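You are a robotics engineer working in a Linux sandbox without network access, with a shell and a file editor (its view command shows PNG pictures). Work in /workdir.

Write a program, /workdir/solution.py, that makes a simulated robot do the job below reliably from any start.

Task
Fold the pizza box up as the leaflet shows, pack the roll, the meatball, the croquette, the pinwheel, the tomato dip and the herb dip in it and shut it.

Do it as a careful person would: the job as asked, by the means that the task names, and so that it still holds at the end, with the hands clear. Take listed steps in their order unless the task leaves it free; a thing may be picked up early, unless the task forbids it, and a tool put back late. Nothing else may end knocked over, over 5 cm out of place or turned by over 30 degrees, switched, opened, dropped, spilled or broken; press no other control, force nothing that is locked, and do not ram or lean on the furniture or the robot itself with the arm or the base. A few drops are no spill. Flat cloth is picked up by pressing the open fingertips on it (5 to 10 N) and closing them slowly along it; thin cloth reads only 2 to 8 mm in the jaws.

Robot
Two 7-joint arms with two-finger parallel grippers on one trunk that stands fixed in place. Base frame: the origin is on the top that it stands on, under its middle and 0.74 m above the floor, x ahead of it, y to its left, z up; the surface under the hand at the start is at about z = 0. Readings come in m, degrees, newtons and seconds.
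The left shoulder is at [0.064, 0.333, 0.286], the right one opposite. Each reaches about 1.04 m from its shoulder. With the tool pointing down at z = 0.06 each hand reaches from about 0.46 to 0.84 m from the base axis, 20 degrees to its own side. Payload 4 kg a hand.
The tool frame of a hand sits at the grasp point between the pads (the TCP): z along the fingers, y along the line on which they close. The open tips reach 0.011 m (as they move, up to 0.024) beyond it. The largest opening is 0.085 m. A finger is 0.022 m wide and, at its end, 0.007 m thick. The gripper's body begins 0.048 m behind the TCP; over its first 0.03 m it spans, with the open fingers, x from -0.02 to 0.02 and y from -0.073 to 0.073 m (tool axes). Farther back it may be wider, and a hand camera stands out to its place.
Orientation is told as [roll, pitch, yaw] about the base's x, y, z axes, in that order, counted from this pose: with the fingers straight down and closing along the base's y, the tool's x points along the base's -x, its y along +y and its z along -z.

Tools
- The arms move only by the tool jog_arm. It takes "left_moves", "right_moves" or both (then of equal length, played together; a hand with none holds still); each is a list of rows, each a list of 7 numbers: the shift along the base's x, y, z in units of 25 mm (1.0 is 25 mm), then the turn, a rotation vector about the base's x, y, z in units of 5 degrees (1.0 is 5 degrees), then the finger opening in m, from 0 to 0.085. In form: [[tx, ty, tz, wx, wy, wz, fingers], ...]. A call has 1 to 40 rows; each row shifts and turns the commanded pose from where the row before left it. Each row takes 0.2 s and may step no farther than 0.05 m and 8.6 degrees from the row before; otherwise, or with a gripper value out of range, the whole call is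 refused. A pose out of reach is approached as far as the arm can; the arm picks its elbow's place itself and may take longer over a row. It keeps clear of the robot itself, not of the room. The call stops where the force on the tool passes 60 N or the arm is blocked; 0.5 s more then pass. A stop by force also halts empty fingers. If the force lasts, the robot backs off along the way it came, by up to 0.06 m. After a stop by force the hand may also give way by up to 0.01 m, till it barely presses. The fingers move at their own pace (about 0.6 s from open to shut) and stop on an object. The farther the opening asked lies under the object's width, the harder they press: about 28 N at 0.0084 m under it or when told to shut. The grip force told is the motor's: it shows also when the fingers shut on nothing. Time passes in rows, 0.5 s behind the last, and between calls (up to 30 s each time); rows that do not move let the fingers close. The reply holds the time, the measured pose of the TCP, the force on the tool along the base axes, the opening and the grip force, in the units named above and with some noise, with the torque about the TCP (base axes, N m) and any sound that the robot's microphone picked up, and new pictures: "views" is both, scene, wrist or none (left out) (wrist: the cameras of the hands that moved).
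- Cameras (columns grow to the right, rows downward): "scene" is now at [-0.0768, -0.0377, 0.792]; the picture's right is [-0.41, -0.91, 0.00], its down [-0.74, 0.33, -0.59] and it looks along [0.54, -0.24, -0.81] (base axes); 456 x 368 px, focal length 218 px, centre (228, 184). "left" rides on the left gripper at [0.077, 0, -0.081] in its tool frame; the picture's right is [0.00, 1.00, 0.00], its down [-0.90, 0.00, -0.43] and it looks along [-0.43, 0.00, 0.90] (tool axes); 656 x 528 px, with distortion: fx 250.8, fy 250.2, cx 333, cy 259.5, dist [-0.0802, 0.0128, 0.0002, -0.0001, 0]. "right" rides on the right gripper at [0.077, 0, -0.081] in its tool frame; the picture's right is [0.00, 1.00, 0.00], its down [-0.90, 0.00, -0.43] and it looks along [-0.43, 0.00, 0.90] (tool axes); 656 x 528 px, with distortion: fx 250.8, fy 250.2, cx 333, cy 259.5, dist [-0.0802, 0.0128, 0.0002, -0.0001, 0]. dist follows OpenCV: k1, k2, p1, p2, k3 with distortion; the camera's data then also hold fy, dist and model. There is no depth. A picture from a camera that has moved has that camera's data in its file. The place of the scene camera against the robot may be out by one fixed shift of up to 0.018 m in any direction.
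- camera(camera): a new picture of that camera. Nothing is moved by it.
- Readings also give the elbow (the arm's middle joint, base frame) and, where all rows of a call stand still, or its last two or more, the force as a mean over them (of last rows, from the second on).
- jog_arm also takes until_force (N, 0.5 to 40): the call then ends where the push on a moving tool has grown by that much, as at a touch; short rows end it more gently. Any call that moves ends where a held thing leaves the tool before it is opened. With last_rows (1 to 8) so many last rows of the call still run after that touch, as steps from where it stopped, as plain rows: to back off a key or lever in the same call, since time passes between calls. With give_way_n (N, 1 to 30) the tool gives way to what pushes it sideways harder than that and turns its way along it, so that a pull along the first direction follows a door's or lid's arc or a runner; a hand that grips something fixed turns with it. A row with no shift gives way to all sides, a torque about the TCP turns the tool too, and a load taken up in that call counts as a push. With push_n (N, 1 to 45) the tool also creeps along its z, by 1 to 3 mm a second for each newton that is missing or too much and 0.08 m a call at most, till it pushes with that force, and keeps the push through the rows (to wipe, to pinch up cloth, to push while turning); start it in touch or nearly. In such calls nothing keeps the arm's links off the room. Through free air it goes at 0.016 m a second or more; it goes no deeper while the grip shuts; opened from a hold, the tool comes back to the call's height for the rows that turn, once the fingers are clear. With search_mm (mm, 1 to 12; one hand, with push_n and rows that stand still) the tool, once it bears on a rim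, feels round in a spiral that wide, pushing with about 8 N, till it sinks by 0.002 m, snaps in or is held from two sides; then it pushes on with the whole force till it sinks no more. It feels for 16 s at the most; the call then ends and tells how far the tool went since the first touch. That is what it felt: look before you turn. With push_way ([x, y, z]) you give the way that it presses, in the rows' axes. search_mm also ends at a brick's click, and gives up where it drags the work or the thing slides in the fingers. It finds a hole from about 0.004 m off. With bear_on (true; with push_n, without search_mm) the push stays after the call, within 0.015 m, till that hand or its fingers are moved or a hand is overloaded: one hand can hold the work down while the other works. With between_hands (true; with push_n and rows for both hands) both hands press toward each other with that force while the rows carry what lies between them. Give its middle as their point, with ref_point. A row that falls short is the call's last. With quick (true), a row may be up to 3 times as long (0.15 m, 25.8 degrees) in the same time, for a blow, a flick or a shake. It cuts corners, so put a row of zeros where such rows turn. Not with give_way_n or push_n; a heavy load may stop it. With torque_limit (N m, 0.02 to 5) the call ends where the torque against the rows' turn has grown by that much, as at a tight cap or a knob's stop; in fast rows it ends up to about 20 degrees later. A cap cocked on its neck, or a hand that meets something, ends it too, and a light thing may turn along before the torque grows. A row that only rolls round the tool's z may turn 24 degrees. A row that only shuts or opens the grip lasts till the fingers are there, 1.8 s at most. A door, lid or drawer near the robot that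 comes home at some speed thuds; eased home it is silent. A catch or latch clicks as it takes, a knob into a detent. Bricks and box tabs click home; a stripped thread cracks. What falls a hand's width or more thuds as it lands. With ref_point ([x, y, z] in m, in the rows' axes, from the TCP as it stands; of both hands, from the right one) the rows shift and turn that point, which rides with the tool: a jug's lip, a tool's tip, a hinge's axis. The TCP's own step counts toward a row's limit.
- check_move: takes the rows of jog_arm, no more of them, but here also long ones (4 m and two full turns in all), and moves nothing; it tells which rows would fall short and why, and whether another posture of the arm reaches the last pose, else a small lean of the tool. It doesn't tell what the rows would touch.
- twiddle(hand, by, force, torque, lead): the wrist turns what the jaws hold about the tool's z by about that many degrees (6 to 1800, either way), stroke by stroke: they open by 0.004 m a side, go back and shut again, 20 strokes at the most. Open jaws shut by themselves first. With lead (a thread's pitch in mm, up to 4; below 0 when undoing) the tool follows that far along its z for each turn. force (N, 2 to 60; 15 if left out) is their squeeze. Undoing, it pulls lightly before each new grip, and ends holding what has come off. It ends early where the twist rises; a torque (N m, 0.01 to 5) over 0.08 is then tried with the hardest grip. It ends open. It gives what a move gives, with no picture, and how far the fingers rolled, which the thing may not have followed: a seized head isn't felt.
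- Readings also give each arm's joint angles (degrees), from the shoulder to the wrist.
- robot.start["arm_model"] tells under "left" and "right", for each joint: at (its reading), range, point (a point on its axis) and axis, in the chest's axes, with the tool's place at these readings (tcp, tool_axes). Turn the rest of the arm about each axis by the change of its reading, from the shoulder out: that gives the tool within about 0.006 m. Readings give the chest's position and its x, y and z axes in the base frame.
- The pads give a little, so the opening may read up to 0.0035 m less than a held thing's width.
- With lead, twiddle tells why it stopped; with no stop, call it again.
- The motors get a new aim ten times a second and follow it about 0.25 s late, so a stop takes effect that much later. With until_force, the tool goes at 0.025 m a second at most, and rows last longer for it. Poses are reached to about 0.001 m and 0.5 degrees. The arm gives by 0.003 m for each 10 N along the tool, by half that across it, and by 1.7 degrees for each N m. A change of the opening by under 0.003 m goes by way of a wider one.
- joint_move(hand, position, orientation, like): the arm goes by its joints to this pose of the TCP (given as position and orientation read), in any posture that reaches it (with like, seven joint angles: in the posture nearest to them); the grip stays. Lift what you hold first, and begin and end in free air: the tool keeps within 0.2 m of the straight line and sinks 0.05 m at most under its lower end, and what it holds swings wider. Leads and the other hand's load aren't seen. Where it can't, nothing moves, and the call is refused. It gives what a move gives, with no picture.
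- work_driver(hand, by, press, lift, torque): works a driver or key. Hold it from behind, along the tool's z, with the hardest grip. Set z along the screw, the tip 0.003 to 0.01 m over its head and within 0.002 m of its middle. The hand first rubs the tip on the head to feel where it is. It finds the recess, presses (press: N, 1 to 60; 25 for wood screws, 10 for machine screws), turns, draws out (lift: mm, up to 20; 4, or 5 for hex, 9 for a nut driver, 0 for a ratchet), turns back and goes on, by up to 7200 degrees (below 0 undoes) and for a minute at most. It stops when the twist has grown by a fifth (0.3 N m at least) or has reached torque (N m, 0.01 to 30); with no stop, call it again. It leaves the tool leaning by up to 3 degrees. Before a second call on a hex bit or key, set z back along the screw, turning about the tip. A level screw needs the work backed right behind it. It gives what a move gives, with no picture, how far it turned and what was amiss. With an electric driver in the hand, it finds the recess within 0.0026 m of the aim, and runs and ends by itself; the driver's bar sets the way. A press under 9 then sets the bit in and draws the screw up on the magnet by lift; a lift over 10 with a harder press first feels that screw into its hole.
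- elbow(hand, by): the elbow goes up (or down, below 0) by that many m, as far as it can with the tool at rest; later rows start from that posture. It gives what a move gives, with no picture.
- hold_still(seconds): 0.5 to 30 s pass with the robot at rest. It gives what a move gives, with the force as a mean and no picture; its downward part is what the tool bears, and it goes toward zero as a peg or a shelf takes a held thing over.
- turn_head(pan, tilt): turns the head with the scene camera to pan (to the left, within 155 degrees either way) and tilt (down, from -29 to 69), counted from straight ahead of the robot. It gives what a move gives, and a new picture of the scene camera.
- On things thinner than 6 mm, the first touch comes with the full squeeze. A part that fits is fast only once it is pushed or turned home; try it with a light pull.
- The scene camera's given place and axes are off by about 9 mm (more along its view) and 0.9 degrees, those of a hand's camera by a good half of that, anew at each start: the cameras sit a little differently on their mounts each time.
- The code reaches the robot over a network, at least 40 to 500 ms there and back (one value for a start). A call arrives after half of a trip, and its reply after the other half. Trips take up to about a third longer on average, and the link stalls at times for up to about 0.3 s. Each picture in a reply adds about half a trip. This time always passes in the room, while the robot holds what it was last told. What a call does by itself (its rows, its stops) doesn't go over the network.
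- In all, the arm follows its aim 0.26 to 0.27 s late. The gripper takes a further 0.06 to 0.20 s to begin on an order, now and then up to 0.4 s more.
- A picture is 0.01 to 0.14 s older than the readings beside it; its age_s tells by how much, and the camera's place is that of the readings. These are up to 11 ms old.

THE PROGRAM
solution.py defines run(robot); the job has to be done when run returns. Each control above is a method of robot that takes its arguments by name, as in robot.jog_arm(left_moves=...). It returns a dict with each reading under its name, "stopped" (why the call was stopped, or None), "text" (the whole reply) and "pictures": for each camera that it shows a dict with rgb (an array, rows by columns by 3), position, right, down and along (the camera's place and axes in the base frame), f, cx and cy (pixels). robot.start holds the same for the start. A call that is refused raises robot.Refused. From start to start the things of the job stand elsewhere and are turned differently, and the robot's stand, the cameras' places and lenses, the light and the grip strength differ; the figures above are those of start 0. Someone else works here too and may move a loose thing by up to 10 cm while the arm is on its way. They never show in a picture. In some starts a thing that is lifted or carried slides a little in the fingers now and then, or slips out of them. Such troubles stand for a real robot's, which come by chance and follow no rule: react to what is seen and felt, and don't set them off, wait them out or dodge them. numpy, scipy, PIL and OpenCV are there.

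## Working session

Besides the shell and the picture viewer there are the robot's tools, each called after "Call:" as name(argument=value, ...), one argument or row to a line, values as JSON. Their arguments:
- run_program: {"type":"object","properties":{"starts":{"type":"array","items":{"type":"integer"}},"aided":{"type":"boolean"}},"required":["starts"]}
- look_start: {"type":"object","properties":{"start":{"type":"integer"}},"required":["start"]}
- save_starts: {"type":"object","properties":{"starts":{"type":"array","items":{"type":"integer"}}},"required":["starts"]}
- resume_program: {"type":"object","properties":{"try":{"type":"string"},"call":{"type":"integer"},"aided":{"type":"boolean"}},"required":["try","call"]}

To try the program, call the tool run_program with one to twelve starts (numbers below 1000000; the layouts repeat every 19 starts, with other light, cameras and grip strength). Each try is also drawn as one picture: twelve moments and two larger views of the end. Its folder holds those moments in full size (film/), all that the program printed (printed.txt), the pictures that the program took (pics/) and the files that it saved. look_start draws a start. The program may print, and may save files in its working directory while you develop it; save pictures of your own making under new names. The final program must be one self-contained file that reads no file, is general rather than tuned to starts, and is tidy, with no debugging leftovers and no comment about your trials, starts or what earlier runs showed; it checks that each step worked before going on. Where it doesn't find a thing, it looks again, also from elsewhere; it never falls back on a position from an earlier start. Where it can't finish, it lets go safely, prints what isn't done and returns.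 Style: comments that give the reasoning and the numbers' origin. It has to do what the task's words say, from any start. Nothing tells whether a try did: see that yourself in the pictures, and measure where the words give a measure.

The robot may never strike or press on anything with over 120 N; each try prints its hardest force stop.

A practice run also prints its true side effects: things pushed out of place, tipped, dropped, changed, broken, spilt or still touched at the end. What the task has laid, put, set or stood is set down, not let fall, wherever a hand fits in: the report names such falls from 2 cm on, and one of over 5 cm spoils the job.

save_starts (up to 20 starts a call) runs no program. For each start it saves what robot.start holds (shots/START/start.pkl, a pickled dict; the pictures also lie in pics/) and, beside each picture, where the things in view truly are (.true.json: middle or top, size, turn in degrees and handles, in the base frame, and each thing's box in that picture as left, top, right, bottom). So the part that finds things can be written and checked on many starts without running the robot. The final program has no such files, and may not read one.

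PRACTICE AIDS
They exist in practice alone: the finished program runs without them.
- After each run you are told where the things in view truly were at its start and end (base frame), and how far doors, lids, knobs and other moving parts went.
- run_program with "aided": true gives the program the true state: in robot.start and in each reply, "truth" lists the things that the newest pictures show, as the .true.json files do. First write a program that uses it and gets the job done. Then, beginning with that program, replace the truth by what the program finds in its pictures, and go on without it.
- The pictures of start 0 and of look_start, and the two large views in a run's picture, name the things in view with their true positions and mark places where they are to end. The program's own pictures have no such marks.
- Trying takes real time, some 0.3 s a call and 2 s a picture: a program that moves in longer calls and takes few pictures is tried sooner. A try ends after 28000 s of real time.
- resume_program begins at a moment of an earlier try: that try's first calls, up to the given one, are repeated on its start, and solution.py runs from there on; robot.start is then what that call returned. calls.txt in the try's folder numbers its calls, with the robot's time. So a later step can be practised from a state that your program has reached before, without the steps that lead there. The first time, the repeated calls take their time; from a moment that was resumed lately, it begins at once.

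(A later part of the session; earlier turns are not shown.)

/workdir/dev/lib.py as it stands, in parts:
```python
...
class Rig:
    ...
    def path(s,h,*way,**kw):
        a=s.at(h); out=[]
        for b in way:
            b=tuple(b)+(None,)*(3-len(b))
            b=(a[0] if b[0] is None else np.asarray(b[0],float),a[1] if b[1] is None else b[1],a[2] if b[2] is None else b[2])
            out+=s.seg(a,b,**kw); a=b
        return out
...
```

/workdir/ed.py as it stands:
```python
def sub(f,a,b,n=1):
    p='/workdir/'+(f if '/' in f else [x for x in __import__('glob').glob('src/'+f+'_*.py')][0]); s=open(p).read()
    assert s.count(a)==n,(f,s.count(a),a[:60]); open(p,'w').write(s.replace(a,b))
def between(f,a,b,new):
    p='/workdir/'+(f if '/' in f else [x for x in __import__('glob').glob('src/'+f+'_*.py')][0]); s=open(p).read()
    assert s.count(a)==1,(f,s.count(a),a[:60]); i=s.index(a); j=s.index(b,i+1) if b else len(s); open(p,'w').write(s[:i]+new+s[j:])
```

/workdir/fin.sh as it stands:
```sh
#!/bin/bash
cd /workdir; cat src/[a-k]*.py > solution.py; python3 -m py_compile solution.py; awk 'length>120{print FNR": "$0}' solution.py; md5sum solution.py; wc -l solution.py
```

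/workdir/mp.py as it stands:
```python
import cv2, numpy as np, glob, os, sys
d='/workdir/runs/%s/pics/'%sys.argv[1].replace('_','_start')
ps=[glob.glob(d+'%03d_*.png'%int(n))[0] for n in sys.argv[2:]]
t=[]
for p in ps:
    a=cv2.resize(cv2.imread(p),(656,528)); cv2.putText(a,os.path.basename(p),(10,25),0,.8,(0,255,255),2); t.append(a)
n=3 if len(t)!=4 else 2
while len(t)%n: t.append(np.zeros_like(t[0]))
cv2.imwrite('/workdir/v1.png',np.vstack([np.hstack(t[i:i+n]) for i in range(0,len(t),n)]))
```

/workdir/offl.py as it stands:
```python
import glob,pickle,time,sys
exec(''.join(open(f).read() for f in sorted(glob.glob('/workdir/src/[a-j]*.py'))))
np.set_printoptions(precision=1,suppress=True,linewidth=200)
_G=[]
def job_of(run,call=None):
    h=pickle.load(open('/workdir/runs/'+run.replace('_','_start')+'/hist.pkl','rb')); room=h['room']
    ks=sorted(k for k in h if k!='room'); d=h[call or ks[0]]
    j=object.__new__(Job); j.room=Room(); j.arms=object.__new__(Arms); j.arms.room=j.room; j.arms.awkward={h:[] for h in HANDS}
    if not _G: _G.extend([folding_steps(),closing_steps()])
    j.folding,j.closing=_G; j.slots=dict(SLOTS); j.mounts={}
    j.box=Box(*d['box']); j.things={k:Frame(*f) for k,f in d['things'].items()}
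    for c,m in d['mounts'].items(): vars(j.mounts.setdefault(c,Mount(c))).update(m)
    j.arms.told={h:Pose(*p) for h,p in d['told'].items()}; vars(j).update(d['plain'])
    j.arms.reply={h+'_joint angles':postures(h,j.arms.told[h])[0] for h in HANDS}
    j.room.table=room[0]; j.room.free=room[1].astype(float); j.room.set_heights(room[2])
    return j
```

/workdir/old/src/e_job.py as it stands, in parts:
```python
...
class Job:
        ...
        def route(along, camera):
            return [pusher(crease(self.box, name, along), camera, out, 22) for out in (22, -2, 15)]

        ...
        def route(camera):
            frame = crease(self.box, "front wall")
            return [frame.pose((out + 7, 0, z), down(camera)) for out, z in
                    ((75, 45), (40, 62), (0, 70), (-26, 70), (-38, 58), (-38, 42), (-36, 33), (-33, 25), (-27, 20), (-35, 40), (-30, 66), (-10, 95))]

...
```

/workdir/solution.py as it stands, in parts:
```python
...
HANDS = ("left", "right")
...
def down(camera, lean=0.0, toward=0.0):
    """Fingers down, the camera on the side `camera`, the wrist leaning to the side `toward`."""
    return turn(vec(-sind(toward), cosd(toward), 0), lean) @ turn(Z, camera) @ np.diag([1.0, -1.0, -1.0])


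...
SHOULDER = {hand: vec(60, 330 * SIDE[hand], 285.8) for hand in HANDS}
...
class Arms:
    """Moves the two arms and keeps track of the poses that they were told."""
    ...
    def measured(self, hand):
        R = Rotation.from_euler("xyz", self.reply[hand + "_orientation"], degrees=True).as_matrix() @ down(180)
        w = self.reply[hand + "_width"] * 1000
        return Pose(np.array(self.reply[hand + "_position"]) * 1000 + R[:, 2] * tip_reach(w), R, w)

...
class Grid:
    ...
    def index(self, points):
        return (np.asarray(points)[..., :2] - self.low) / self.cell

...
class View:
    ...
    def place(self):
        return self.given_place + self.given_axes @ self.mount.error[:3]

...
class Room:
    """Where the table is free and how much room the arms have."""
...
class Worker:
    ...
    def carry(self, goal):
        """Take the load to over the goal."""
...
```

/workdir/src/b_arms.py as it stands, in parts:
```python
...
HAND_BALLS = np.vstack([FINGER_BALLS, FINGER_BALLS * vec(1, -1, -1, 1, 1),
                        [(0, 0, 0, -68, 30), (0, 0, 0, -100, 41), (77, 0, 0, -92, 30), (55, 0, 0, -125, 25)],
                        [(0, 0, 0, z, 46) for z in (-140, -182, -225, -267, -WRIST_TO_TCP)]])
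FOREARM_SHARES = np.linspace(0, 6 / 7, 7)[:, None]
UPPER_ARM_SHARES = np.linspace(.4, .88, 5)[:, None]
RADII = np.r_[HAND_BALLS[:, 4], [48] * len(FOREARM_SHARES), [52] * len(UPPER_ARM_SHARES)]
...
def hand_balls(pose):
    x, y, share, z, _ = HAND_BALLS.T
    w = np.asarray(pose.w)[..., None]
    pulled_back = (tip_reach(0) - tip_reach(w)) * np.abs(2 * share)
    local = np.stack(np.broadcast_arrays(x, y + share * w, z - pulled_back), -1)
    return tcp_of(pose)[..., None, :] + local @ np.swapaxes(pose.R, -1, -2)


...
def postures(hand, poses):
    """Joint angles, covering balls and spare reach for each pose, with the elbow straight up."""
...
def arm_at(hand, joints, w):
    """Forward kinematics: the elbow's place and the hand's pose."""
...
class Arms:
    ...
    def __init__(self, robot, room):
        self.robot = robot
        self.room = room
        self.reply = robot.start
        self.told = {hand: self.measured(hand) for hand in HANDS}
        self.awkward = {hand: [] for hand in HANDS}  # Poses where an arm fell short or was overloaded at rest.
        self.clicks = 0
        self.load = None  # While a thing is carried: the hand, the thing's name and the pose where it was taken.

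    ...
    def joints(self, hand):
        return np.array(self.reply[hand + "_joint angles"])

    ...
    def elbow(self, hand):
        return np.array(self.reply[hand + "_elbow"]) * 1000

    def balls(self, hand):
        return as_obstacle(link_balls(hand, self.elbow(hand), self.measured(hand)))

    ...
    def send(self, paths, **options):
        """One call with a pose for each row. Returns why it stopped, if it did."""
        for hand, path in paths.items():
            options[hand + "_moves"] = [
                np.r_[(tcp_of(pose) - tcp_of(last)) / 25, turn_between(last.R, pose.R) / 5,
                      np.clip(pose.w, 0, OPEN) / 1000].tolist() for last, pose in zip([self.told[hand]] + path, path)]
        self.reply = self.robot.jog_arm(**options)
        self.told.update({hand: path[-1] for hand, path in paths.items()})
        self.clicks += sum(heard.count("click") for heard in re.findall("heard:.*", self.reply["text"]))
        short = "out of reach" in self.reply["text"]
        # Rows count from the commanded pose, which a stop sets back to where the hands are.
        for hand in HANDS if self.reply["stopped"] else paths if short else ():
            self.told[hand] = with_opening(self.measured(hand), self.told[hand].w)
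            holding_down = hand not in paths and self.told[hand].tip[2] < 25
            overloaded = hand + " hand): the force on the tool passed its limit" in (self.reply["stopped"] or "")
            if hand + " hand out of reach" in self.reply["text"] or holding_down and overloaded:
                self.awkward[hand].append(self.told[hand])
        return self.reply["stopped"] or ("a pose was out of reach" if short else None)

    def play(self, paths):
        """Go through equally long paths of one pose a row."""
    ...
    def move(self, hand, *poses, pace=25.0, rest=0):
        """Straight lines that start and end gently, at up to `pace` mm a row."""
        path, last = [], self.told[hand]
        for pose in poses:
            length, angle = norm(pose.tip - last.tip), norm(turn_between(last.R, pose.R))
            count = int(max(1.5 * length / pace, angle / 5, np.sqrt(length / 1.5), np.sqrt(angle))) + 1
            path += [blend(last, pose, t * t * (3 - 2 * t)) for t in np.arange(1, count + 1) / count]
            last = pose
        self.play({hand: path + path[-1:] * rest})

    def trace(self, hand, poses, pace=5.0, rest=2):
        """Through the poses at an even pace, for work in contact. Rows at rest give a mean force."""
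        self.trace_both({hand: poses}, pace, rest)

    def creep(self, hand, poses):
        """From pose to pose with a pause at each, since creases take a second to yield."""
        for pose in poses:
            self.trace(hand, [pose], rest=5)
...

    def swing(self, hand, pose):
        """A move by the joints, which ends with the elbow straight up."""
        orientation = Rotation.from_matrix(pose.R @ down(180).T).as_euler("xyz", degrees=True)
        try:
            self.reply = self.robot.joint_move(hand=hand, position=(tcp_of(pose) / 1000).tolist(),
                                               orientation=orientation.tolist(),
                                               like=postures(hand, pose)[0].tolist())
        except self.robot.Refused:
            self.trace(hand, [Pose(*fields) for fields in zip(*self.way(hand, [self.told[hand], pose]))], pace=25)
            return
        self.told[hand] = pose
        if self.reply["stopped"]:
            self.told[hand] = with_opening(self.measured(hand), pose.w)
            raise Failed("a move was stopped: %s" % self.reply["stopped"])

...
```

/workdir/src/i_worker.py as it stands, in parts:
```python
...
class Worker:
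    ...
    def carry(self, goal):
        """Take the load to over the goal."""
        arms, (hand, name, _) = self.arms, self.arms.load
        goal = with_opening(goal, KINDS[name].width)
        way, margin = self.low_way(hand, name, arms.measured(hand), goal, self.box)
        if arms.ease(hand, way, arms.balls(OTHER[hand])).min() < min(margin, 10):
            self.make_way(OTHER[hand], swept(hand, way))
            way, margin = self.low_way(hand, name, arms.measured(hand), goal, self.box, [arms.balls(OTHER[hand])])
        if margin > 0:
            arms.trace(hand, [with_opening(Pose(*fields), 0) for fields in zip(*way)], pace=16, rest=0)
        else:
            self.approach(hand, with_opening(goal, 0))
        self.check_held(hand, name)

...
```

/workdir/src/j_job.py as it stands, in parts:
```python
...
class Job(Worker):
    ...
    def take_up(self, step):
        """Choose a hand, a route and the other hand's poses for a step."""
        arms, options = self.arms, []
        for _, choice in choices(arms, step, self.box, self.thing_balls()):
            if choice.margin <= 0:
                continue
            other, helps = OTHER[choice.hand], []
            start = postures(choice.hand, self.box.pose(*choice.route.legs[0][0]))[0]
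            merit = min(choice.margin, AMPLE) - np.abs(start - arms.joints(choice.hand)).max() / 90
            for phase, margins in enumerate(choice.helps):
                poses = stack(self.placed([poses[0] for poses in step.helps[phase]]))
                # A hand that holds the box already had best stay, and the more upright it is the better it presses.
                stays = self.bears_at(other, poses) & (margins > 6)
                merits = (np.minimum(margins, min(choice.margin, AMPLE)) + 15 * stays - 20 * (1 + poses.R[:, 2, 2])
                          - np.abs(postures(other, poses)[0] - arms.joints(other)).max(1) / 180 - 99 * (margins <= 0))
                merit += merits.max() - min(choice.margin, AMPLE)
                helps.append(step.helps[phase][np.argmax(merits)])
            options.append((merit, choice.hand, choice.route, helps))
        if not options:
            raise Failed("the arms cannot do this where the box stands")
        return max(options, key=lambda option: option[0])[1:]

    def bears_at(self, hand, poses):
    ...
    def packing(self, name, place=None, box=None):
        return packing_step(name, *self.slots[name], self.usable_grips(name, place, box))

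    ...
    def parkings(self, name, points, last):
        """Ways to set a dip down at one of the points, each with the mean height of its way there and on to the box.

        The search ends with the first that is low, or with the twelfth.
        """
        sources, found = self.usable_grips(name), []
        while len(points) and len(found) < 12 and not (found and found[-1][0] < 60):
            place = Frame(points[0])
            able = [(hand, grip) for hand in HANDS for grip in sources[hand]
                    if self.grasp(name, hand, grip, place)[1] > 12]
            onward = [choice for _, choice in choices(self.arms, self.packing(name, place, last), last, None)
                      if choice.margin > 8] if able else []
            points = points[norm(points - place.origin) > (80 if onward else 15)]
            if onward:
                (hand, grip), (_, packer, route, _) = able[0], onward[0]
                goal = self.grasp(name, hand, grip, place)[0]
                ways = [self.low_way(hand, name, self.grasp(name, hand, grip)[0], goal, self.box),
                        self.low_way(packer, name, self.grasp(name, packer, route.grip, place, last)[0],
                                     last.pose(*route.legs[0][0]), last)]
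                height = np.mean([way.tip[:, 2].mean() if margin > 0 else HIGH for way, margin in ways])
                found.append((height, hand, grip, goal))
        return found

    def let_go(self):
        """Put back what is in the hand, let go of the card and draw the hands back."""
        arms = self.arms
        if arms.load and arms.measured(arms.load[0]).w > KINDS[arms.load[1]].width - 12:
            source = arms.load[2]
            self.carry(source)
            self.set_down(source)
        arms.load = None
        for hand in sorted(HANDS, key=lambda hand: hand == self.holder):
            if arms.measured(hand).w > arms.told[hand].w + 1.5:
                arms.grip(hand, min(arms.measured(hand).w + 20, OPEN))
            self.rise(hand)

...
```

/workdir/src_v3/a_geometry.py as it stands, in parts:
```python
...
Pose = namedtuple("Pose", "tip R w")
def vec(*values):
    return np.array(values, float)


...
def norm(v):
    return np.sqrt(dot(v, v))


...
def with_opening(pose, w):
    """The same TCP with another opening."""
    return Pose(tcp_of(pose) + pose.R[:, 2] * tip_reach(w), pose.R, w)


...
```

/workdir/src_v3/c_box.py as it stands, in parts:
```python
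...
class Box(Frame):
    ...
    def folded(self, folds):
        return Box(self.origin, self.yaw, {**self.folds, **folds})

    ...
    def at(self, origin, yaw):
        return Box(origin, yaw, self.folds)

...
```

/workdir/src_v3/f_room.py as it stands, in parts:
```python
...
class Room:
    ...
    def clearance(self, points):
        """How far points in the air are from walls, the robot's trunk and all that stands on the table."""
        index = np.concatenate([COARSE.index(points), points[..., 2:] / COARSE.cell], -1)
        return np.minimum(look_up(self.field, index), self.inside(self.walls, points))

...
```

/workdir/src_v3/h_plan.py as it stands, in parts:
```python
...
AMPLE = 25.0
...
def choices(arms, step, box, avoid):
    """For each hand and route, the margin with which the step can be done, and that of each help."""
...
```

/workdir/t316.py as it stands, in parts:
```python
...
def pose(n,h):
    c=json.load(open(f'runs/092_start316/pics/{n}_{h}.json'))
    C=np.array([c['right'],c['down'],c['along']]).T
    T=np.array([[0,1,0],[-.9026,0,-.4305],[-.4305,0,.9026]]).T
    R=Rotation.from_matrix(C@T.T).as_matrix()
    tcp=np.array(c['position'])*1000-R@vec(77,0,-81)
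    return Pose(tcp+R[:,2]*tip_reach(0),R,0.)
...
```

```bash
cd /workdir; cat > e1.py <<'E'
from ed import *
sub('b', """# Poses where an arm fell short or was overloaded at rest.""", """# Poses where an arm fell short or was overloaded.""")
sub('b', """        self.play({hand: path + path[-1:] * rest})

    def trace(""", """        try:
            self.play({hand: path + path[-1:] * rest})
        except Failed:
            if self.overloaded(hand) and not self.load:
                # Something stands here that the map doesn't show.
                self.awkward[hand] += [self.told[hand], last]
            raise

    def trace(""")
sub('b', """            overloaded = hand + " hand): the force on the tool passed its limit" in (self.reply["stopped"] or "")
            if hand + " hand out of reach" in self.reply["text"] or holding_down and overloaded:""",
"""            if hand + " hand out of reach" in self.reply["text"] or holding_down and self.overloaded(hand):""")
sub('b', """    def balls(self, hand):
""", """    def overloaded(self, hand):
        return hand + " hand): the force on the tool passed its limit" in (self.reply["stopped"] or "")

    def balls(self, hand):
""")
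sub('b', """    def swing(self, hand, pose):
""", """    def raise_elbow(self, hand):
        \"\"\"The room is planned for an elbow that is straight up, but over many rows it may wander to one side.\"\"\"
        if norm(self.elbow(hand) - arm_at(hand, postures(hand, self.told[hand])[0], 0)[0]) > 50:
            self.reply = self.robot.elbow(hand=hand, by=.2)

    def swing(self, hand, pose):
""")
sub('i', """            arms.trace(hand, [with_opening(Pose(*fields), 0) for fields in zip(*way)], pace=16, rest=0)
""", """            poses = [with_opening(Pose(*fields), 0) for fields in zip(*way)]
            # With the upper arm nearly upright two joints share one axis, and the elbow wanders quickly.
            stretch = 8 if postures(hand, way)[0][:, 1].min() < 15 else len(poses)
            for first in range(0, len(poses), stretch):
                if first:
                    arms.raise_elbow(hand)
                arms.trace(hand, poses[first:first + stretch], pace=16, rest=0)
""")
sub('j', """            merit = min(choice.margin, AMPLE) - np.abs(start - arms.joints(choice.hand)).max() / 90
""", """            merit = min(choice.margin, AMPLE) - np.abs(start - arms.joints(choice.hand)).max() / 90
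            # Thin things show poorly in the map, so the camera, which stands out farthest, had best face free room.
            cameras = np.vstack([hand_balls(self.box.pose(*keys))[:, CAMERA_BALL]
                                 for keys in step.key_poses[choice.route]])
            merit += min(arms.room.clearance(cameras).min() - RADII[CAMERA_BALL], 40) / 3
""")
sub('b', """FOREARM_SHARES = np.linspace""", """CAMERA_BALL = np.argmax(HAND_BALLS[:, 0])
FOREARM_SHARES = np.linspace""")
E
python e1.py; cat mk.sh; grep -n "cleared" *.py *.sh | grep -v "^solution\|^final" | head -5
cat > t9.py <<'E'
from offl import *
j=job_of('088_315')
box=j.box.at(vec(443,-204),151)
for g in j.folding[:3]:
    for s in g: box=box.folded(s.folds)
j.box=box; step=j.folding[3][0]; j.holder=None
j.bears_at=lambda h,p: np.zeros(len(p.tip),bool)
for e,c in choices(j.arms,step,box,None):
    cams=np.vstack([hand_balls(box.pose(*k))[:,CAMERA_BALL] for k in step.key_poses[c.route]])
    print(c.hand,c.route.camera,round(e),round(c.margin),round(j.room.clearance(cams).min()-30))
j.thing_balls=lambda *a,**k: np.zeros((0,4))
h,r,_=j.take_up(step); print(h,r.camera)
print(arm_at('left', postures('left', j.arms.told['left'])[0], 0)[0])
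E
python t9.py; ./mk.sh "stop=cleared"; python mp.py 097_337 762 768 769
```

```text
#!/bin/bash
# mk.sh [stop=TEXT] [detail=f,g] [RUN CALL[:clock:hand:thing]]...
cd /workdir; python3 - "$@" <<'P'
import sys,pickle,glob,zlib
o=dict(x.split('=',1) for x in sys.argv[1:] if '=' in x); a=[x for x in sys.argv[1:] if '=' not in x]; r=None
if a:
    E=[]
    for run,c in zip(a[::2],a[1::2]):
        c=c.split(':'); h=pickle.load(open('runs/'+run.replace('_','_start')+'/hist.pkl','rb')); E.append((h[int(c[0])],h['room'],dict(clock=float(c[1]),load=c[2:]) if c[1:] else {}))
    r=zlib.compress(pickle.dumps(E))
open('solution.py','w').write(''.join(open(f).read() for f in sorted(glob.glob('src/[a-j]*.py')))+f'RESUME={r!r}\nSTOP={o.get("stop")!r}\nDETAIL={o.get("detail","").split(",")!r}\n'+open('dev/harness.py').read())
P
python3 -m py_compile solution.py
left 0 12 12 13
left 180 12 12 13
right 0 12 -17 13
right 180 11 -17 13
left 0 -21 -21 -21
left 180 -21 -21 -21
right 0 -21 -21 -21
right 180 -21 -21 -21
left 180
[ 35.8 324.  705.9]
```

View /workdir/v1.png

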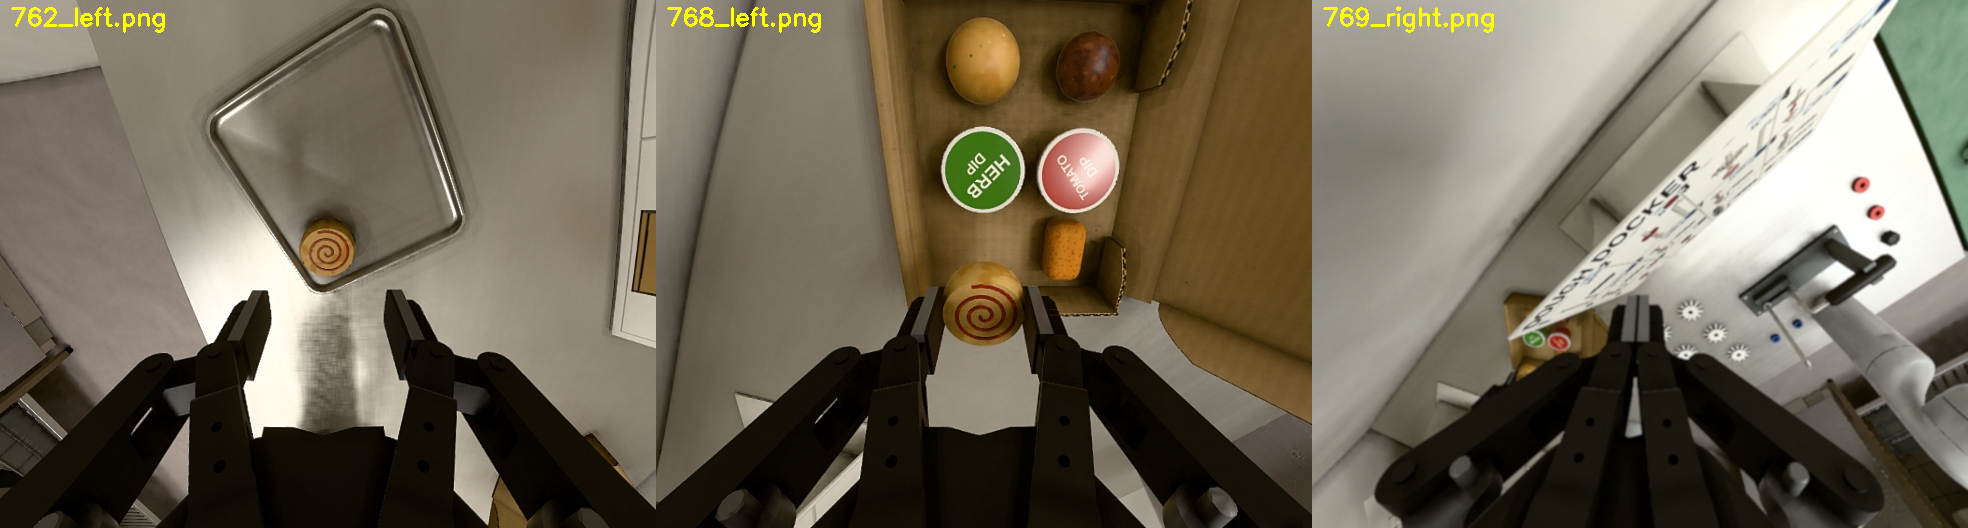

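```bash
cd /workdir; cat > e1.py <<'E'
from ed import *
sub('j', """            merit += min(arms.room.clearance(cameras).min() - RADII[CAMERA_BALL], 40) / 3
""", """            merit += np.minimum(arms.room.clearance(cameras) - RADII[CAMERA_BALL], 30).mean()
""")
E
python e1.py; sed -i 's/round(j.room.clearance(cams).min()-30))/(j.room.clearance(cams)-30).round(), cams[0])/' t9.py; python t9.py; grep -n "STOP\|DETAIL" dev/harness.py; ./mk.sh "stop=cleared" detail=carry
```

```text
left 0 12 12 [84. 44. 15. 41. 13. 84. 13. 29. 46. 64.] [ 536.9 -193.5  172.6]
left 180 12 12 [ 84. 119.  91. 133.  13.  84.  13.  29.  46.  64.] [ 536.9 -193.5  172.6]
right 0 12 -17 [84. 44. 15. 41. 13. 84. 13. 29. 46. 64.] [ 536.9 -193.5  172.6]
right 180 11 -17 [ 84. 119.  91. 133.  13.  84.  13.  29.  46.  64.] [ 536.9 -193.5  172.6]
left 0 -21 -21 [118.  44.  15.  41.   4. 134. -21.  13.  46.  81.] [ 402.2 -118.8  172.6]
left 180 -21 -21 [118. 119.  91. 133.   4. 134. -21.  13.  46.  81.] [ 402.2 -118.8  172.6]
right 0 -21 -21 [118.  44.  15.  41.   4. 134. -21.  13.  46.  81.] [ 402.2 -118.8  172.6]
right 180 -21 -21 [118. 119.  91. 133.   4. 134. -21.  13.  46.  81.] [ 402.2 -118.8  172.6]
left 180
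[ 35.8 324.  705.9]
74:    if sys._getframe(1).f_code.co_name not in DETAIL: return _trace(self,hand,poses,*a,**k)
93:        except Failed as e: note(f'FAILED #{self.robot.n}',label(*a),':',e); raise (SystemError('stop') if STOP and STOP in label(*a) else e)
95:        if STOP and STOP in label(*a): raise SystemError('stop')
117:    if sys._getframe(1).f_code.co_name+'2' not in DETAIL: return _both(self,routes,*a,**k)
```

Call:
run_program(
  starts=[333],
  aided=true,
)

```text
start 333: the program ran to its end; ended at 364 s after 322 calls; force stops 0; side effects: none; picture: runs/098_start333/film.png
truly, at the start (base frame, m): pizza box middle [0.22, -0.289, 0.002], turned 84.0 degrees; roll middle [0.189, -0.584, 0.019], turned -90.0 degrees; pizza box inside top [0.218, -0.288, 0.003], turned 84.0 degrees; meatball middle [0.26, -0.577, 0.019], turned -90.0 degrees; croquette middle [0.181, -0.504, 0.017], turned -90.0 degrees; pinwheel middle [0.253, -0.498, 0.014], turned -90.0 degrees; tomato dip middle [0.302, -0.101, 0.015], turned -126.0 degrees; herb dip middle [0.119, -0.096, 0.015], turned 20.0 degrees; pizza box leaflet middle [-0.044, -0.639, 0.133], turned 102.0 degrees; baking tray middle [0.221, -0.541, 0.006], turned 5.0 degrees; pizza box right front ear middle [0.329, -0.183, 0.002], turned to 0.0 degrees (shut 90.0, open 0.0); pin wheel middle [0.25, 0.11, 0.006], turned -79.0 degrees
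truly, at the end (base frame, m): pizza box middle [0.22, -0.289, 0.002], turned 84.0 degrees; roll middle [0.189, -0.584, 0.019], turned -90.0 degrees; pizza box inside top [0.218, -0.288, 0.003], turned 84.0 degrees; meatball middle [0.26, -0.577, 0.019], turned -90.0 degrees; croquette middle [0.181, -0.504, 0.017], turned -90.0 degrees; pinwheel middle [0.253, -0.498, 0.014], turned -90.0 degrees; tomato dip middle [0.331, 0.18, 0.015], turned -111.0 degrees; herb dip middle [0.32, 0.59, 0.015], turned 139.0 degrees; docker frame middle [0.15, 0.426, 0.103], turned 90.0 degrees; flower batter mould middle [0.175, 0.79, 0.019], turned 70.0 degrees; pizza box left front ear middle [0.305, -0.414, 0.002], turned to 0.0 degrees (shut 90.0, open 0.0); clover batter mould middle [0.09, 0.88, 0.019], turned 104.0 degrees; pizza box wall top middle [0.339, -0.301, 0.002], turned to -0.0 degrees (shut 90.0, open 0.0); pizza box inner wall middle [0.362, -0.303, 0.002], turned to 0.0 degrees (shut 90.0, open 0.0); pizza box front wall middle [0.316, -0.298, 0.002], turned to -0.0 degrees (shut 90.0, open 0.0); pizza box left side middle [0.208, -0.405, 0.002], turned to 0.0 degrees (shut 90.0, open 0.0)
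truly, parts that move: pizza box right front ear turns from 90 (shut) to 0 (open) degrees: 0 at the start, 0 to 0 on the way, 0 at the end; pizza box left front ear turns from 90 (shut) to 0 (open) degrees: 0 at the start, 0 to 0 on the way, 0 at the end; pizza box wall top turns from 90 (shut) to 0 (open) degrees: -0 at the start, -0 to -0 on the way, -0 at the end; pizza box inner wall turns from 90 (shut) to 0 (open) degrees: 0 at the start, 0 to 0 on the way, 0 at the end; pizza box front wall turns from 90 (shut) to 0 (open) degrees: -0 at the start, -0 to -0 on the way, -0 at the end; pizza box left side turns from 90 (shut) to 0 (open) degrees: 0 at the start, 0 to 0 on the way, 0 at the end; pizza box right side turns from 90 (shut) to 0 (open) degrees: 0 at the start, 0 to 0 on the way, 0 at the end; pizza box right back ear turns from 90 (shut) to 0 (open) degrees: 0 at the start, 0 to 0 on the way, 0 at the end
```

```bash
cd /workdir; grep -c elbow runs/098_start333/calls.txt; cat src/[a-j]*.py > solution.py; cat >> solution.py <<'E'
def run(robot):
    np.set_printoptions(precision=0,suppress=True,linewidth=200)
    arms=Arms(robot,Room()); hand='right'
    a=Pose(vec(119,-96,110),down(90),40.); b=Pose(vec(-130,-120,110),down(150),40.)
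    arms.swing('left',Pose(vec(380,330,330),down(180),40.))
    arms.swing(hand,Pose(vec(350,-330,250),down(90),40.))
    arms.swing(hand,a)
    way=arms.way(hand,[a,b]); poses=[Pose(*f) for f in zip(*way)]
    dev=lambda: (arms.elbow(hand)-arm_at(hand,postures(hand,arms.told[hand])[0],0)[0])
    n=max(len(poses)*8//45,1)
    for k in range(0,len(poses),n):
        arms.trace(hand,poses[k:k+n],pace=16,rest=0)
        print(k,arms.told[hand].tip,'dev',dev(),arms.joints(hand))
        arms.raise_elbow(hand)
        print('    after',arms.measured(hand).tip,dev(),arms.joints(hand),arms.reply['stopped'],arms.reply['clock'])
E
```

```text
0
```

Call:
run_program(
  starts=[333],
  aided=true,
)

```text
start 333: the program crashed; ended at 35 s after 6 calls; force stops 0; side effects: none; picture: runs/099_start333/film.png
truly, at the start (base frame, m): pizza box middle [0.22, -0.289, 0.002], turned 84.0 degrees; roll middle [0.189, -0.584, 0.019], turned -90.0 degrees; pizza box inside top [0.218, -0.288, 0.003], turned 84.0 degrees; meatball middle [0.26, -0.577, 0.019], turned -90.0 degrees; croquette middle [0.181, -0.504, 0.017], turned -90.0 degrees; pinwheel middle [0.253, -0.498, 0.014], turned -90.0 degrees; tomato dip middle [0.302, -0.101, 0.015], turned -126.0 degrees; herb dip middle [0.119, -0.096, 0.015], turned 20.0 degrees; pizza box leaflet middle [-0.044, -0.639, 0.133], turned 102.0 degrees; baking tray middle [0.221, -0.541, 0.006], turned 5.0 degrees; pizza box right front ear middle [0.329, -0.183, 0.002], turned to 0.0 degrees (shut 90.0, open 0.0); pin wheel middle [0.25, 0.11, 0.006], turned -79.0 degrees
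truly, at the end (base frame, m): pizza box middle [0.22, -0.289, 0.002], turned 84.0 degrees; tomato dip middle [0.302, -0.101, 0.015], turned -126.0 degrees; herb dip middle [0.119, -0.096, 0.015], turned 20.0 degrees; pizza box right lid wing middle [0.041, -0.162, 0.002], turned to 0.0 degrees (shut 90.0, open 0.0); pizza box right back ear middle [0.136, -0.163, 0.002], turned to 0.0 degrees (shut 90.0, open 0.0); pin wheel middle [0.07, 0.11, 0.006], turned -35.0 degrees; pizza box lid middle [0.032, -0.269, 0.002], turned to 0.0 degrees (shut 90.0, open 0.0); pizza box lid flap middle [-0.054, -0.26, 0.002], turned to 0.0 degrees (shut 90.0, open 0.0); pizza box right side middle [0.232, -0.172, 0.002], turned to 0.0 degrees (shut 90.0, open 0.0); pin wheel middle [0.16, 0.11, 0.006], turned -57.0 degrees; pizza box back wall middle [0.123, -0.279, 0.002], turned to -0.0 degrees (shut 90.0, open 0.0); pin wheel middle [0.07, 0.2, 0.006], turned -46.0 degrees; pin wheel middle [0.25, 0.11, 0.006], turned -79.0 degrees; pizza box left lid wing middle [0.019, -0.375, 0.002], turned to 0.0 degrees (shut 90.0, open 0.0); pin wheel middle [0.16, 0.2, 0.006], turned -68.0 degrees; pizza box right front ear middle [0.329, -0.183, 0.002], turned to 0.0 degrees (shut 90.0, open 0.0)
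truly, parts that move: pizza box right front ear turns from 90 (shut) to 0 (open) degrees: 0 at the start, 0 to 0 on the way, 0 at the end; pizza box inner wall turns from 90 (shut) to 0 (open) degrees: 0 at the start, 0 to 0 on the way, 0 at the end; pizza box wall top turns from 90 (shut) to 0 (open) degrees: -0 at the start, -0 to -0 on the way, -0 at the end; pizza box front wall turns from 90 (shut) to 0 (open) degrees: -0 at the start, -0 to -0 on the way, -0 at the end; pizza box left front ear turns from 90 (shut) to 0 (open) degrees: 0 at the start, 0 to 0 on the way, 0 at the end; pizza box left side turns from 90 (shut) to 0 (open) degrees: 0 at the start, 0 to 0 on the way, 0 at the end; pizza box right side turns from 90 (shut) to 0 (open) degrees: 0 at the start, 0 to 0 on the way, 0 at the end; pizza box back wall turns from 90 (shut) to 0 (open) degrees: -0 at the start, -0 to -0 on the way, -0 at the end
0 [ 81. -83. 110.] dev [ 8. -1. -2.] [ 82.  10.  -3. 136.   1.  35.  14.]
    after [ 81. -83. 110.] [ 8. -1. -2.] [ 82.  10.  -3. 136.   1.  35.  14.] None 32.5
5 [ 39. -75. 110.] dev [15.  2. -1.] [ 88.  11.  -8. 134.   3.  35.  12.]
    after [ 39. -76. 110.] [15.  2. -1.] [ 88.  11.  -8. 134.   3.  35.  12.] None 34.2
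Traceback (most recent call last):
  File "solution.py", line 2400, in run
    arms.trace(hand,poses[k:k+n],pace=16,rest=0)
    ~~~~~~~~~~^^^^^^^^^^^^^^^^^^^^^^^^^^^^^^^^^^
  File "solution.py", line 328, in trace
    self.trace_both({hand: poses}, pace, rest)
    ~~~~~~~~~~~~~~~^^^^^^^^^^^^^^^^^^^^^^^^^^^
  File "solution.py", line 342, in trace_both
    self.play({hand: path[1:] + path[-1:] * rest for hand, path in paths.items()})
    ~~~~~~~~~^^^^^^^^^^^^^^^^^^^^^^^^^^^^^^^^^^^^^^^^^^^^^^^^^^^^^^^^^^^^^^^^^^^^^
  File "solution.py", line 308, in play
    raise (Blocked if "out of reach" in stopped else Failed)("a move was stopped: %s" % stopped)
<run_path>.Blocked: a move was stopped: a pose was out of reach
```

```bash
cd /workdir; cat runs/099_start333/printed.txt | cut -c1-250
```

```text
0 [ 81. -83. 110.] dev [ 8. -1. -2.] [ 82.  10.  -3. 136.   1.  35.  14.]
    after [ 81. -83. 110.] [ 8. -1. -2.] [ 82.  10.  -3. 136.   1.  35.  14.] None 32.5
5 [ 39. -75. 110.] dev [15.  2. -1.] [ 88.  11.  -8. 134.   3.  35.  12.]
    after [ 39. -76. 110.] [15.  2. -1.] [ 88.  11.  -8. 134.   3.  35.  12.] None 34.2
Traceback (most recent call last):
  File "solution.py", line 2400, in run
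    arms.trace(hand,poses[k:k+n],pace=16,rest=0)
    ~~~~~~~~~~^^^^^^^^^^^^^^^^^^^^^^^^^^^^^^^^^^
  File "solution.py", line 328, in trace
    self.trace_both({hand: poses}, pace, rest)
    ~~~~~~~~~~~~~~~^^^^^^^^^^^^^^^^^^^^^^^^^^^
  File "solution.py", line 342, in trace_both
    self.play({hand: path[1:] + path[-1:] * rest for hand, path in paths.items()})
    ~~~~~~~~~^^^^^^^^^^^^^^^^^^^^^^^^^^^^^^^^^^^^^^^^^^^^^^^^^^^^^^^^^^^^^^^^^^^^^
  File "solution.py", line 308, in play
    raise (Blocked if "out of reach" in stopped else Failed)("a move was stopped: %s" % stopped)
<run_path>.Blocked: a move was stopped: a pose was out of reach
```

```bash
cd /workdir; cat src/[a-j]*.py > solution.py; cat >> solution.py <<'E'
def run(robot):
    np.set_printoptions(precision=0,suppress=True,linewidth=200)
    arms=Arms(robot,Room()); hand='right'
    a=Pose(vec(119,-96,110),down(90),40.)
    arms.swing('left',Pose(vec(380,330,330),down(180),40.))
    arms.swing(hand,Pose(vec(350,-330,250),down(90),40.))
    arms.swing(hand,a)
    dev=lambda: (arms.elbow(hand)-arm_at(hand,postures(hand,arms.told[hand])[0],0)[0])
    def show(t): print(t,arms.measured(hand).tip,dev(),arms.joints(hand),arms.reply['stopped'],arms.reply['clock'])
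    arms.reply=robot.elbow(hand=hand,by=-.04); show('down')
    arms.raise_elbow(hand); show('up'); print(arms.reply['text'][:200])
    for p,y in (((70,-105),100),((20,-112),110),((-30,-118),120),((-80,-120),135),((-130,-120),150)):
        arms.trace(hand,[Pose(vec(*p,110),down(y),40.)],pace=8,rest=0); show('step')
        arms.raise_elbow(hand); show('  up')
E
```

```text
(no output)
```

Call:
run_program(
  starts=[333],
  aided=true,
)

```text
start 333: the program ran to its end; ended at 51 s after 12 calls; force stops 0; side effects: none; picture: runs/100_start333/film.png
truly, at the start (base frame, m): pizza box middle [0.22, -0.289, 0.002], turned 84.0 degrees; roll middle [0.189, -0.584, 0.019], turned -90.0 degrees; pizza box inside top [0.218, -0.288, 0.003], turned 84.0 degrees; meatball middle [0.26, -0.577, 0.019], turned -90.0 degrees; croquette middle [0.181, -0.504, 0.017], turned -90.0 degrees; pinwheel middle [0.253, -0.498, 0.014], turned -90.0 degrees; tomato dip middle [0.302, -0.101, 0.015], turned -126.0 degrees; herb dip middle [0.119, -0.096, 0.015], turned 20.0 degrees; pizza box leaflet middle [-0.044, -0.639, 0.133], turned 102.0 degrees; baking tray middle [0.221, -0.541, 0.006], turned 5.0 degrees; pizza box right front ear middle [0.329, -0.183, 0.002], turned to 0.0 degrees (shut 90.0, open 0.0); pin wheel middle [0.25, 0.11, 0.006], turned -79.0 degrees
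truly, at the end (base frame, m): pizza box middle [0.22, -0.289, 0.002], turned 84.0 degrees; roll middle [0.189, -0.584, 0.019], turned -90.0 degrees; pizza box inside top [0.218, -0.288, 0.003], turned 84.0 degrees; tomato dip middle [0.302, -0.101, 0.015], turned -126.0 degrees; herb dip middle [0.119, -0.096, 0.015], turned 20.0 degrees; pizza box lid flap middle [-0.054, -0.26, 0.002], turned to 0.0 degrees (shut 90.0, open 0.0); pizza box right lid wing middle [0.041, -0.162, 0.002], turned to 0.0 degrees (shut 90.0, open 0.0); pizza box lid middle [0.032, -0.269, 0.002], turned to 0.0 degrees (shut 90.0, open 0.0); pizza box right back ear middle [0.136, -0.163, 0.002], turned to 0.0 degrees (shut 90.0, open 0.0); pizza box back wall middle [0.123, -0.279, 0.002], turned to -0.0 degrees (shut 90.0, open 0.0); pin wheel middle [0.07, 0.11, 0.006], turned -35.0 degrees; docker frame middle [0.15, 0.426, 0.103], turned 90.0 degrees; wheel spacer middle [0.275, 0.29, 0.005], turned -90.0 degrees; pizza box right side middle [0.232, -0.172, 0.002], turned to 0.0 degrees (shut 90.0, open 0.0); pin wheel middle [0.16, 0.11, 0.006], turned -57.0 degrees; pin wheel middle [0.25, 0.2, 0.006], turned -90.0 degrees
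truly, parts that move: pizza box right front ear turns from 90 (shut) to 0 (open) degrees: 0 at the start, 0 to 0 on the way, 0 at the end; pizza box inner wall turns from 90 (shut) to 0 (open) degrees: 0 at the start, 0 to 0 on the way, 0 at the end; pizza box wall top turns from 90 (shut) to 0 (open) degrees: -0 at the start, -0 to -0 on the way, -0 at the end; pizza box front wall turns from 90 (shut) to 0 (open) degrees: -0 at the start, -0 to -0 on the way, -0 at the end; pizza box left front ear turns from 90 (shut) to 0 (open) degrees: 0 at the start, 0 to 0 on the way, 0 at the end; pizza box left side turns from 90 (shut) to 0 (open) degrees: 0 at the start, 0 to 0 on the way, 0 at the end; pizza box right side turns from 90 (shut) to 0 (open) degrees: 0 at the start, 0 to 0 on the way, 0 at the end; pizza box back wall turns from 90 (shut) to 0 (open) degrees: -0 at the start, -0 to -0 on the way, -0 at the end
down [119. -96. 121.] [157. -17. -37.] [ 18.  26. -74. 135.  38.  44. -30.] None 34.3
up [119. -96. 121.] [26. -6. -1.] [ 57.  10. -21. 136.   6.  34.   8.] None 37.1
clock: 37.1
left_position: [0.3802, 0.3298, 0.3529]
left_orientation: [0.1, -0.3, -0.2]
left_contact_force: [-0.5, -0.5, -0.3]
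left_torque: [-0.03, 0.0, -0.01]
left_width: 0.0853
left_grip_force: 0.1

step [  70. -105.  110.] [28. -0. -2.] [ 64.   8. -26. 139.   7.  34.   4.] None 39.3
  up [  70. -105.  110.] [28. -0. -2.] [ 64.   8. -26. 139.   7.  34.   4.] None 39.3
step [  20. -113.  110.] [35.  3.  0.] [ 71.   8. -32. 139.   8.  34.   1.] None 41.4
  up [  20. -113.  110.] [35.  3.  0.] [ 71.   8. -32. 139.   8.  34.   1.] None 41.4
step [ -30. -118.  110.] [39. 17. -2.] [ 80.  10. -36. 138.  11.  35.  -5.] None 43.5
  up [ -30. -118.  110.] [39. 17. -2.] [ 80.  10. -36. 138.  11.  35.  -5.] None 43.5
step [ -80. -120.  110.] [49. 40. -3.] [ 89.  14. -40. 134.  16.  36.  -6.] None 45.7
  up [ -79. -120.  110.] [51. 35. -3.] [ 89.  14. -40. 134.  16.  36.  -6.] None 46.8
step [-129. -120.  110.] [ 59.  59. -10.] [ 96.  19. -43. 129.  20.  39.  -5.] None 49.0
  up [-129. -120.  110.] [37. 36. -2.] [108.  16. -29. 130.  12.  37.   4.] None 50.4
```

```bash
cd /workdir; grep -v "^  File\|^    " runs/100_start333/printed.txt | cut -c1-250
```

```text
down [119. -96. 121.] [157. -17. -37.] [ 18.  26. -74. 135.  38.  44. -30.] None 34.3
up [119. -96. 121.] [26. -6. -1.] [ 57.  10. -21. 136.   6.  34.   8.] None 37.1
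clock: 37.1
left_position: [0.3802, 0.3298, 0.3529]
left_orientation: [0.1, -0.3, -0.2]
left_contact_force: [-0.5, -0.5, -0.3]
left_torque: [-0.03, 0.0, -0.01]
left_width: 0.0853
left_grip_force: 0.1

step [  70. -105.  110.] [28. -0. -2.] [ 64.   8. -26. 139.   7.  34.   4.] None 39.3
  up [  70. -105.  110.] [28. -0. -2.] [ 64.   8. -26. 139.   7.  34.   4.] None 39.3
step [  20. -113.  110.] [35.  3.  0.] [ 71.   8. -32. 139.   8.  34.   1.] None 41.4
  up [  20. -113.  110.] [35.  3.  0.] [ 71.   8. -32. 139.   8.  34.   1.] None 41.4
step [ -30. -118.  110.] [39. 17. -2.] [ 80.  10. -36. 138.  11.  35.  -5.] None 43.5
  up [ -30. -118.  110.] [39. 17. -2.] [ 80.  10. -36. 138.  11.  35.  -5.] None 43.5
step [ -80. -120.  110.] [49. 40. -3.] [ 89.  14. -40. 134.  16.  36.  -6.] None 45.7
  up [ -79. -120.  110.] [51. 35. -3.] [ 89.  14. -40. 134.  16.  36.  -6.] None 46.8
step [-129. -120.  110.] [ 59.  59. -10.] [ 96.  19. -43. 129.  20.  39.  -5.] None 49.0
  up [-129. -120.  110.] [37. 36. -2.] [108.  16. -29. 130.  12.  37.   4.] None 50.4
```

```bash
cd /workdir; cat > e1.py <<'E'
from ed import *
between('j', "            # Thin things show poorly in the map", "            for phase, margins in enumerate(choice.helps):", "")
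E
cat ed.py; python - <<'E'
p='/workdir/src/j_job.py'; s=open(p).read()
a=s.index("            # Thin things show poorly in the map"); b=s.index("            for phase, margins in enumerate(choice.helps):")
s=s[:a]+s[b:]
def sub(o,n):
    global s
    assert s.count(o)==1,o
    s=s.replace(o,n)
sub("""        return max(options, key=lambda option: option[0])[1:]
""","""        # Thin things show poorly in the map. So of routes that are about as good, the one is taken where the
        # camera, which stands out farthest from the hand, has the most room.
        best = max(option[0] for option in options)
        return max((option for option in options if option[0] > best - 4),
                   key=lambda option: option[0] + 4 * self.camera_room(step, option[2]))[1:]

    def camera_room(self, step, route):
        cameras = np.vstack([hand_balls(self.box.pose(*keys))[:, CAMERA_BALL] for keys in step.key_poses[route]])
        return np.minimum(self.room.clearance(cameras) - RADII[CAMERA_BALL], 30).mean()
""")
sub("""                found.append((height, hand, grip, goal))
""","""                # A place behind the shoulder takes the elbow out of the mapped room, so it counts as higher.
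                found.append((height + 50 * (place.origin[0] < SHOULDER[hand][0]), hand, grip, goal))
""")
sub("""            source = arms.load[2]
            self.carry(source)
""","""            hand, _, source = arms.load
            arms.raise_elbow(hand)
            self.carry(source)
""")
open(p,'w').write(s)
E
cat >> t9.py <<'E'
for s in sum(j.folding,[])+j.closing+[j.packing('roll')]:
    for h in HANDS:
        for r in s.routes[h]: assert np.isfinite(j.camera_room(s,r))
print('ok')
E
python t9.py | tail -3; ./fin.sh; cp solution.py final_v5.py; md5sum solution.py; diff final_v4.py solution.py
```

```text
def sub(f,a,b,n=1):
    p='/workdir/'+(f if '/' in f else [x for x in __import__('glob').glob('src/'+f+'_*.py')][0]); s=open(p).read()
    assert s.count(a)==n,(f,s.count(a),a[:60]); open(p,'w').write(s.replace(a,b))
def between(f,a,b,new):
    p='/workdir/'+(f if '/' in f else [x for x in __import__('glob').glob('src/'+f+'_*.py')][0]); s=open(p).read()
    assert s.count(a)==1,(f,s.count(a),a[:60]); i=s.index(a); j=s.index(b,i+1) if b else len(s); open(p,'w').write(s[:i]+new+s[j:])
left 180
[ 35.8 324.  705.9]
ok
a30c8d42a2811745f79f87d17103647e  solution.py
2405 solution.py
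a30c8d42a2811745f79f87d17103647e  solution.py
153a154
> CAMERA_BALL = np.argmax(HAND_BALLS[:, 0])
237c238
<         self.awkward = {hand: [] for hand in HANDS}  # Poses where an arm fell short or was overloaded at rest.
---
>         self.awkward = {hand: [] for hand in HANDS}  # Poses where an arm fell short or was overloaded.
254a256,258
>     def overloaded(self, hand):
>         return hand + " hand): the force on the tool passed its limit" in (self.reply["stopped"] or "")
> 
283,284c287
<             overloaded = hand + " hand): the force on the tool passed its limit" in (self.reply["stopped"] or "")
<             if hand + " hand out of reach" in self.reply["text"] or holding_down and overloaded:
---
>             if hand + " hand out of reach" in self.reply["text"] or holding_down and self.overloaded(hand):
315c318,324
<         self.play({hand: path + path[-1:] * rest})
---
>         try:
>             self.play({hand: path + path[-1:] * rest})
>         except Failed:
>             if self.overloaded(hand) and not self.load:
>                 # Something stands here that the map doesn't show.
>                 self.awkward[hand] += [self.told[hand], last]
>             raise
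339a349,353
>     def raise_elbow(self, hand):
>         """The room is planned for an elbow that is straight up, but over many rows it may wander to one side."""
>         if norm(self.elbow(hand) - arm_at(hand, postures(hand, self.told[hand])[0], 0)[0]) > 50:
>             self.reply = self.robot.elbow(hand=hand, by=.2)
> 
1911c1925,1931
<             arms.trace(hand, [with_opening(Pose(*fields), 0) for fields in zip(*way)], pace=16, rest=0)
---
>             poses = [with_opening(Pose(*fields), 0) for fields in zip(*way)]
>             # With the upper arm nearly upright two joints share one axis, and the elbow wanders quickly.
>             stretch = 8 if postures(hand, way)[0][:, 1].min() < 15 else len(poses)
>             for first in range(0, len(poses), stretch):
>                 if first:
>                     arms.raise_elbow(hand)
>                 arms.trace(hand, poses[first:first + stretch], pace=16, rest=0)
1960c1980,1988
<         return max(options, key=lambda option: option[0])[1:]
---
>         # Thin things show poorly in the map. So of routes that are about as good, the one is taken where the
>         # camera, which stands out farthest from the hand, has the most room.
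>         best = max(option[0] for option in options)
>         return max((option for option in options if option[0] > best - 4),
>                    key=lambda option: option[0] + 4 * self.camera_room(step, option[2]))[1:]
> 
>     def camera_room(self, step, route):
>         cameras = np.vstack([hand_balls(self.box.pose(*keys))[:, CAMERA_BALL] for keys in step.key_poses[route]])
>         return np.minimum(self.room.clearance(cameras) - RADII[CAMERA_BALL], 30).mean()
2282c2310,2311
<                 found.append((height, hand, grip, goal))
---
>                 # A place behind the shoulder takes the elbow out of the mapped room, so it counts as higher.
>                 found.append((height + 50 * (place.origin[0] < SHOULDER[hand][0]), hand, grip, goal))
2289c2318,2319
<             source = arms.load[2]
---
>             hand, _, source = arms.load
>             arms.raise_elbow(hand)
```

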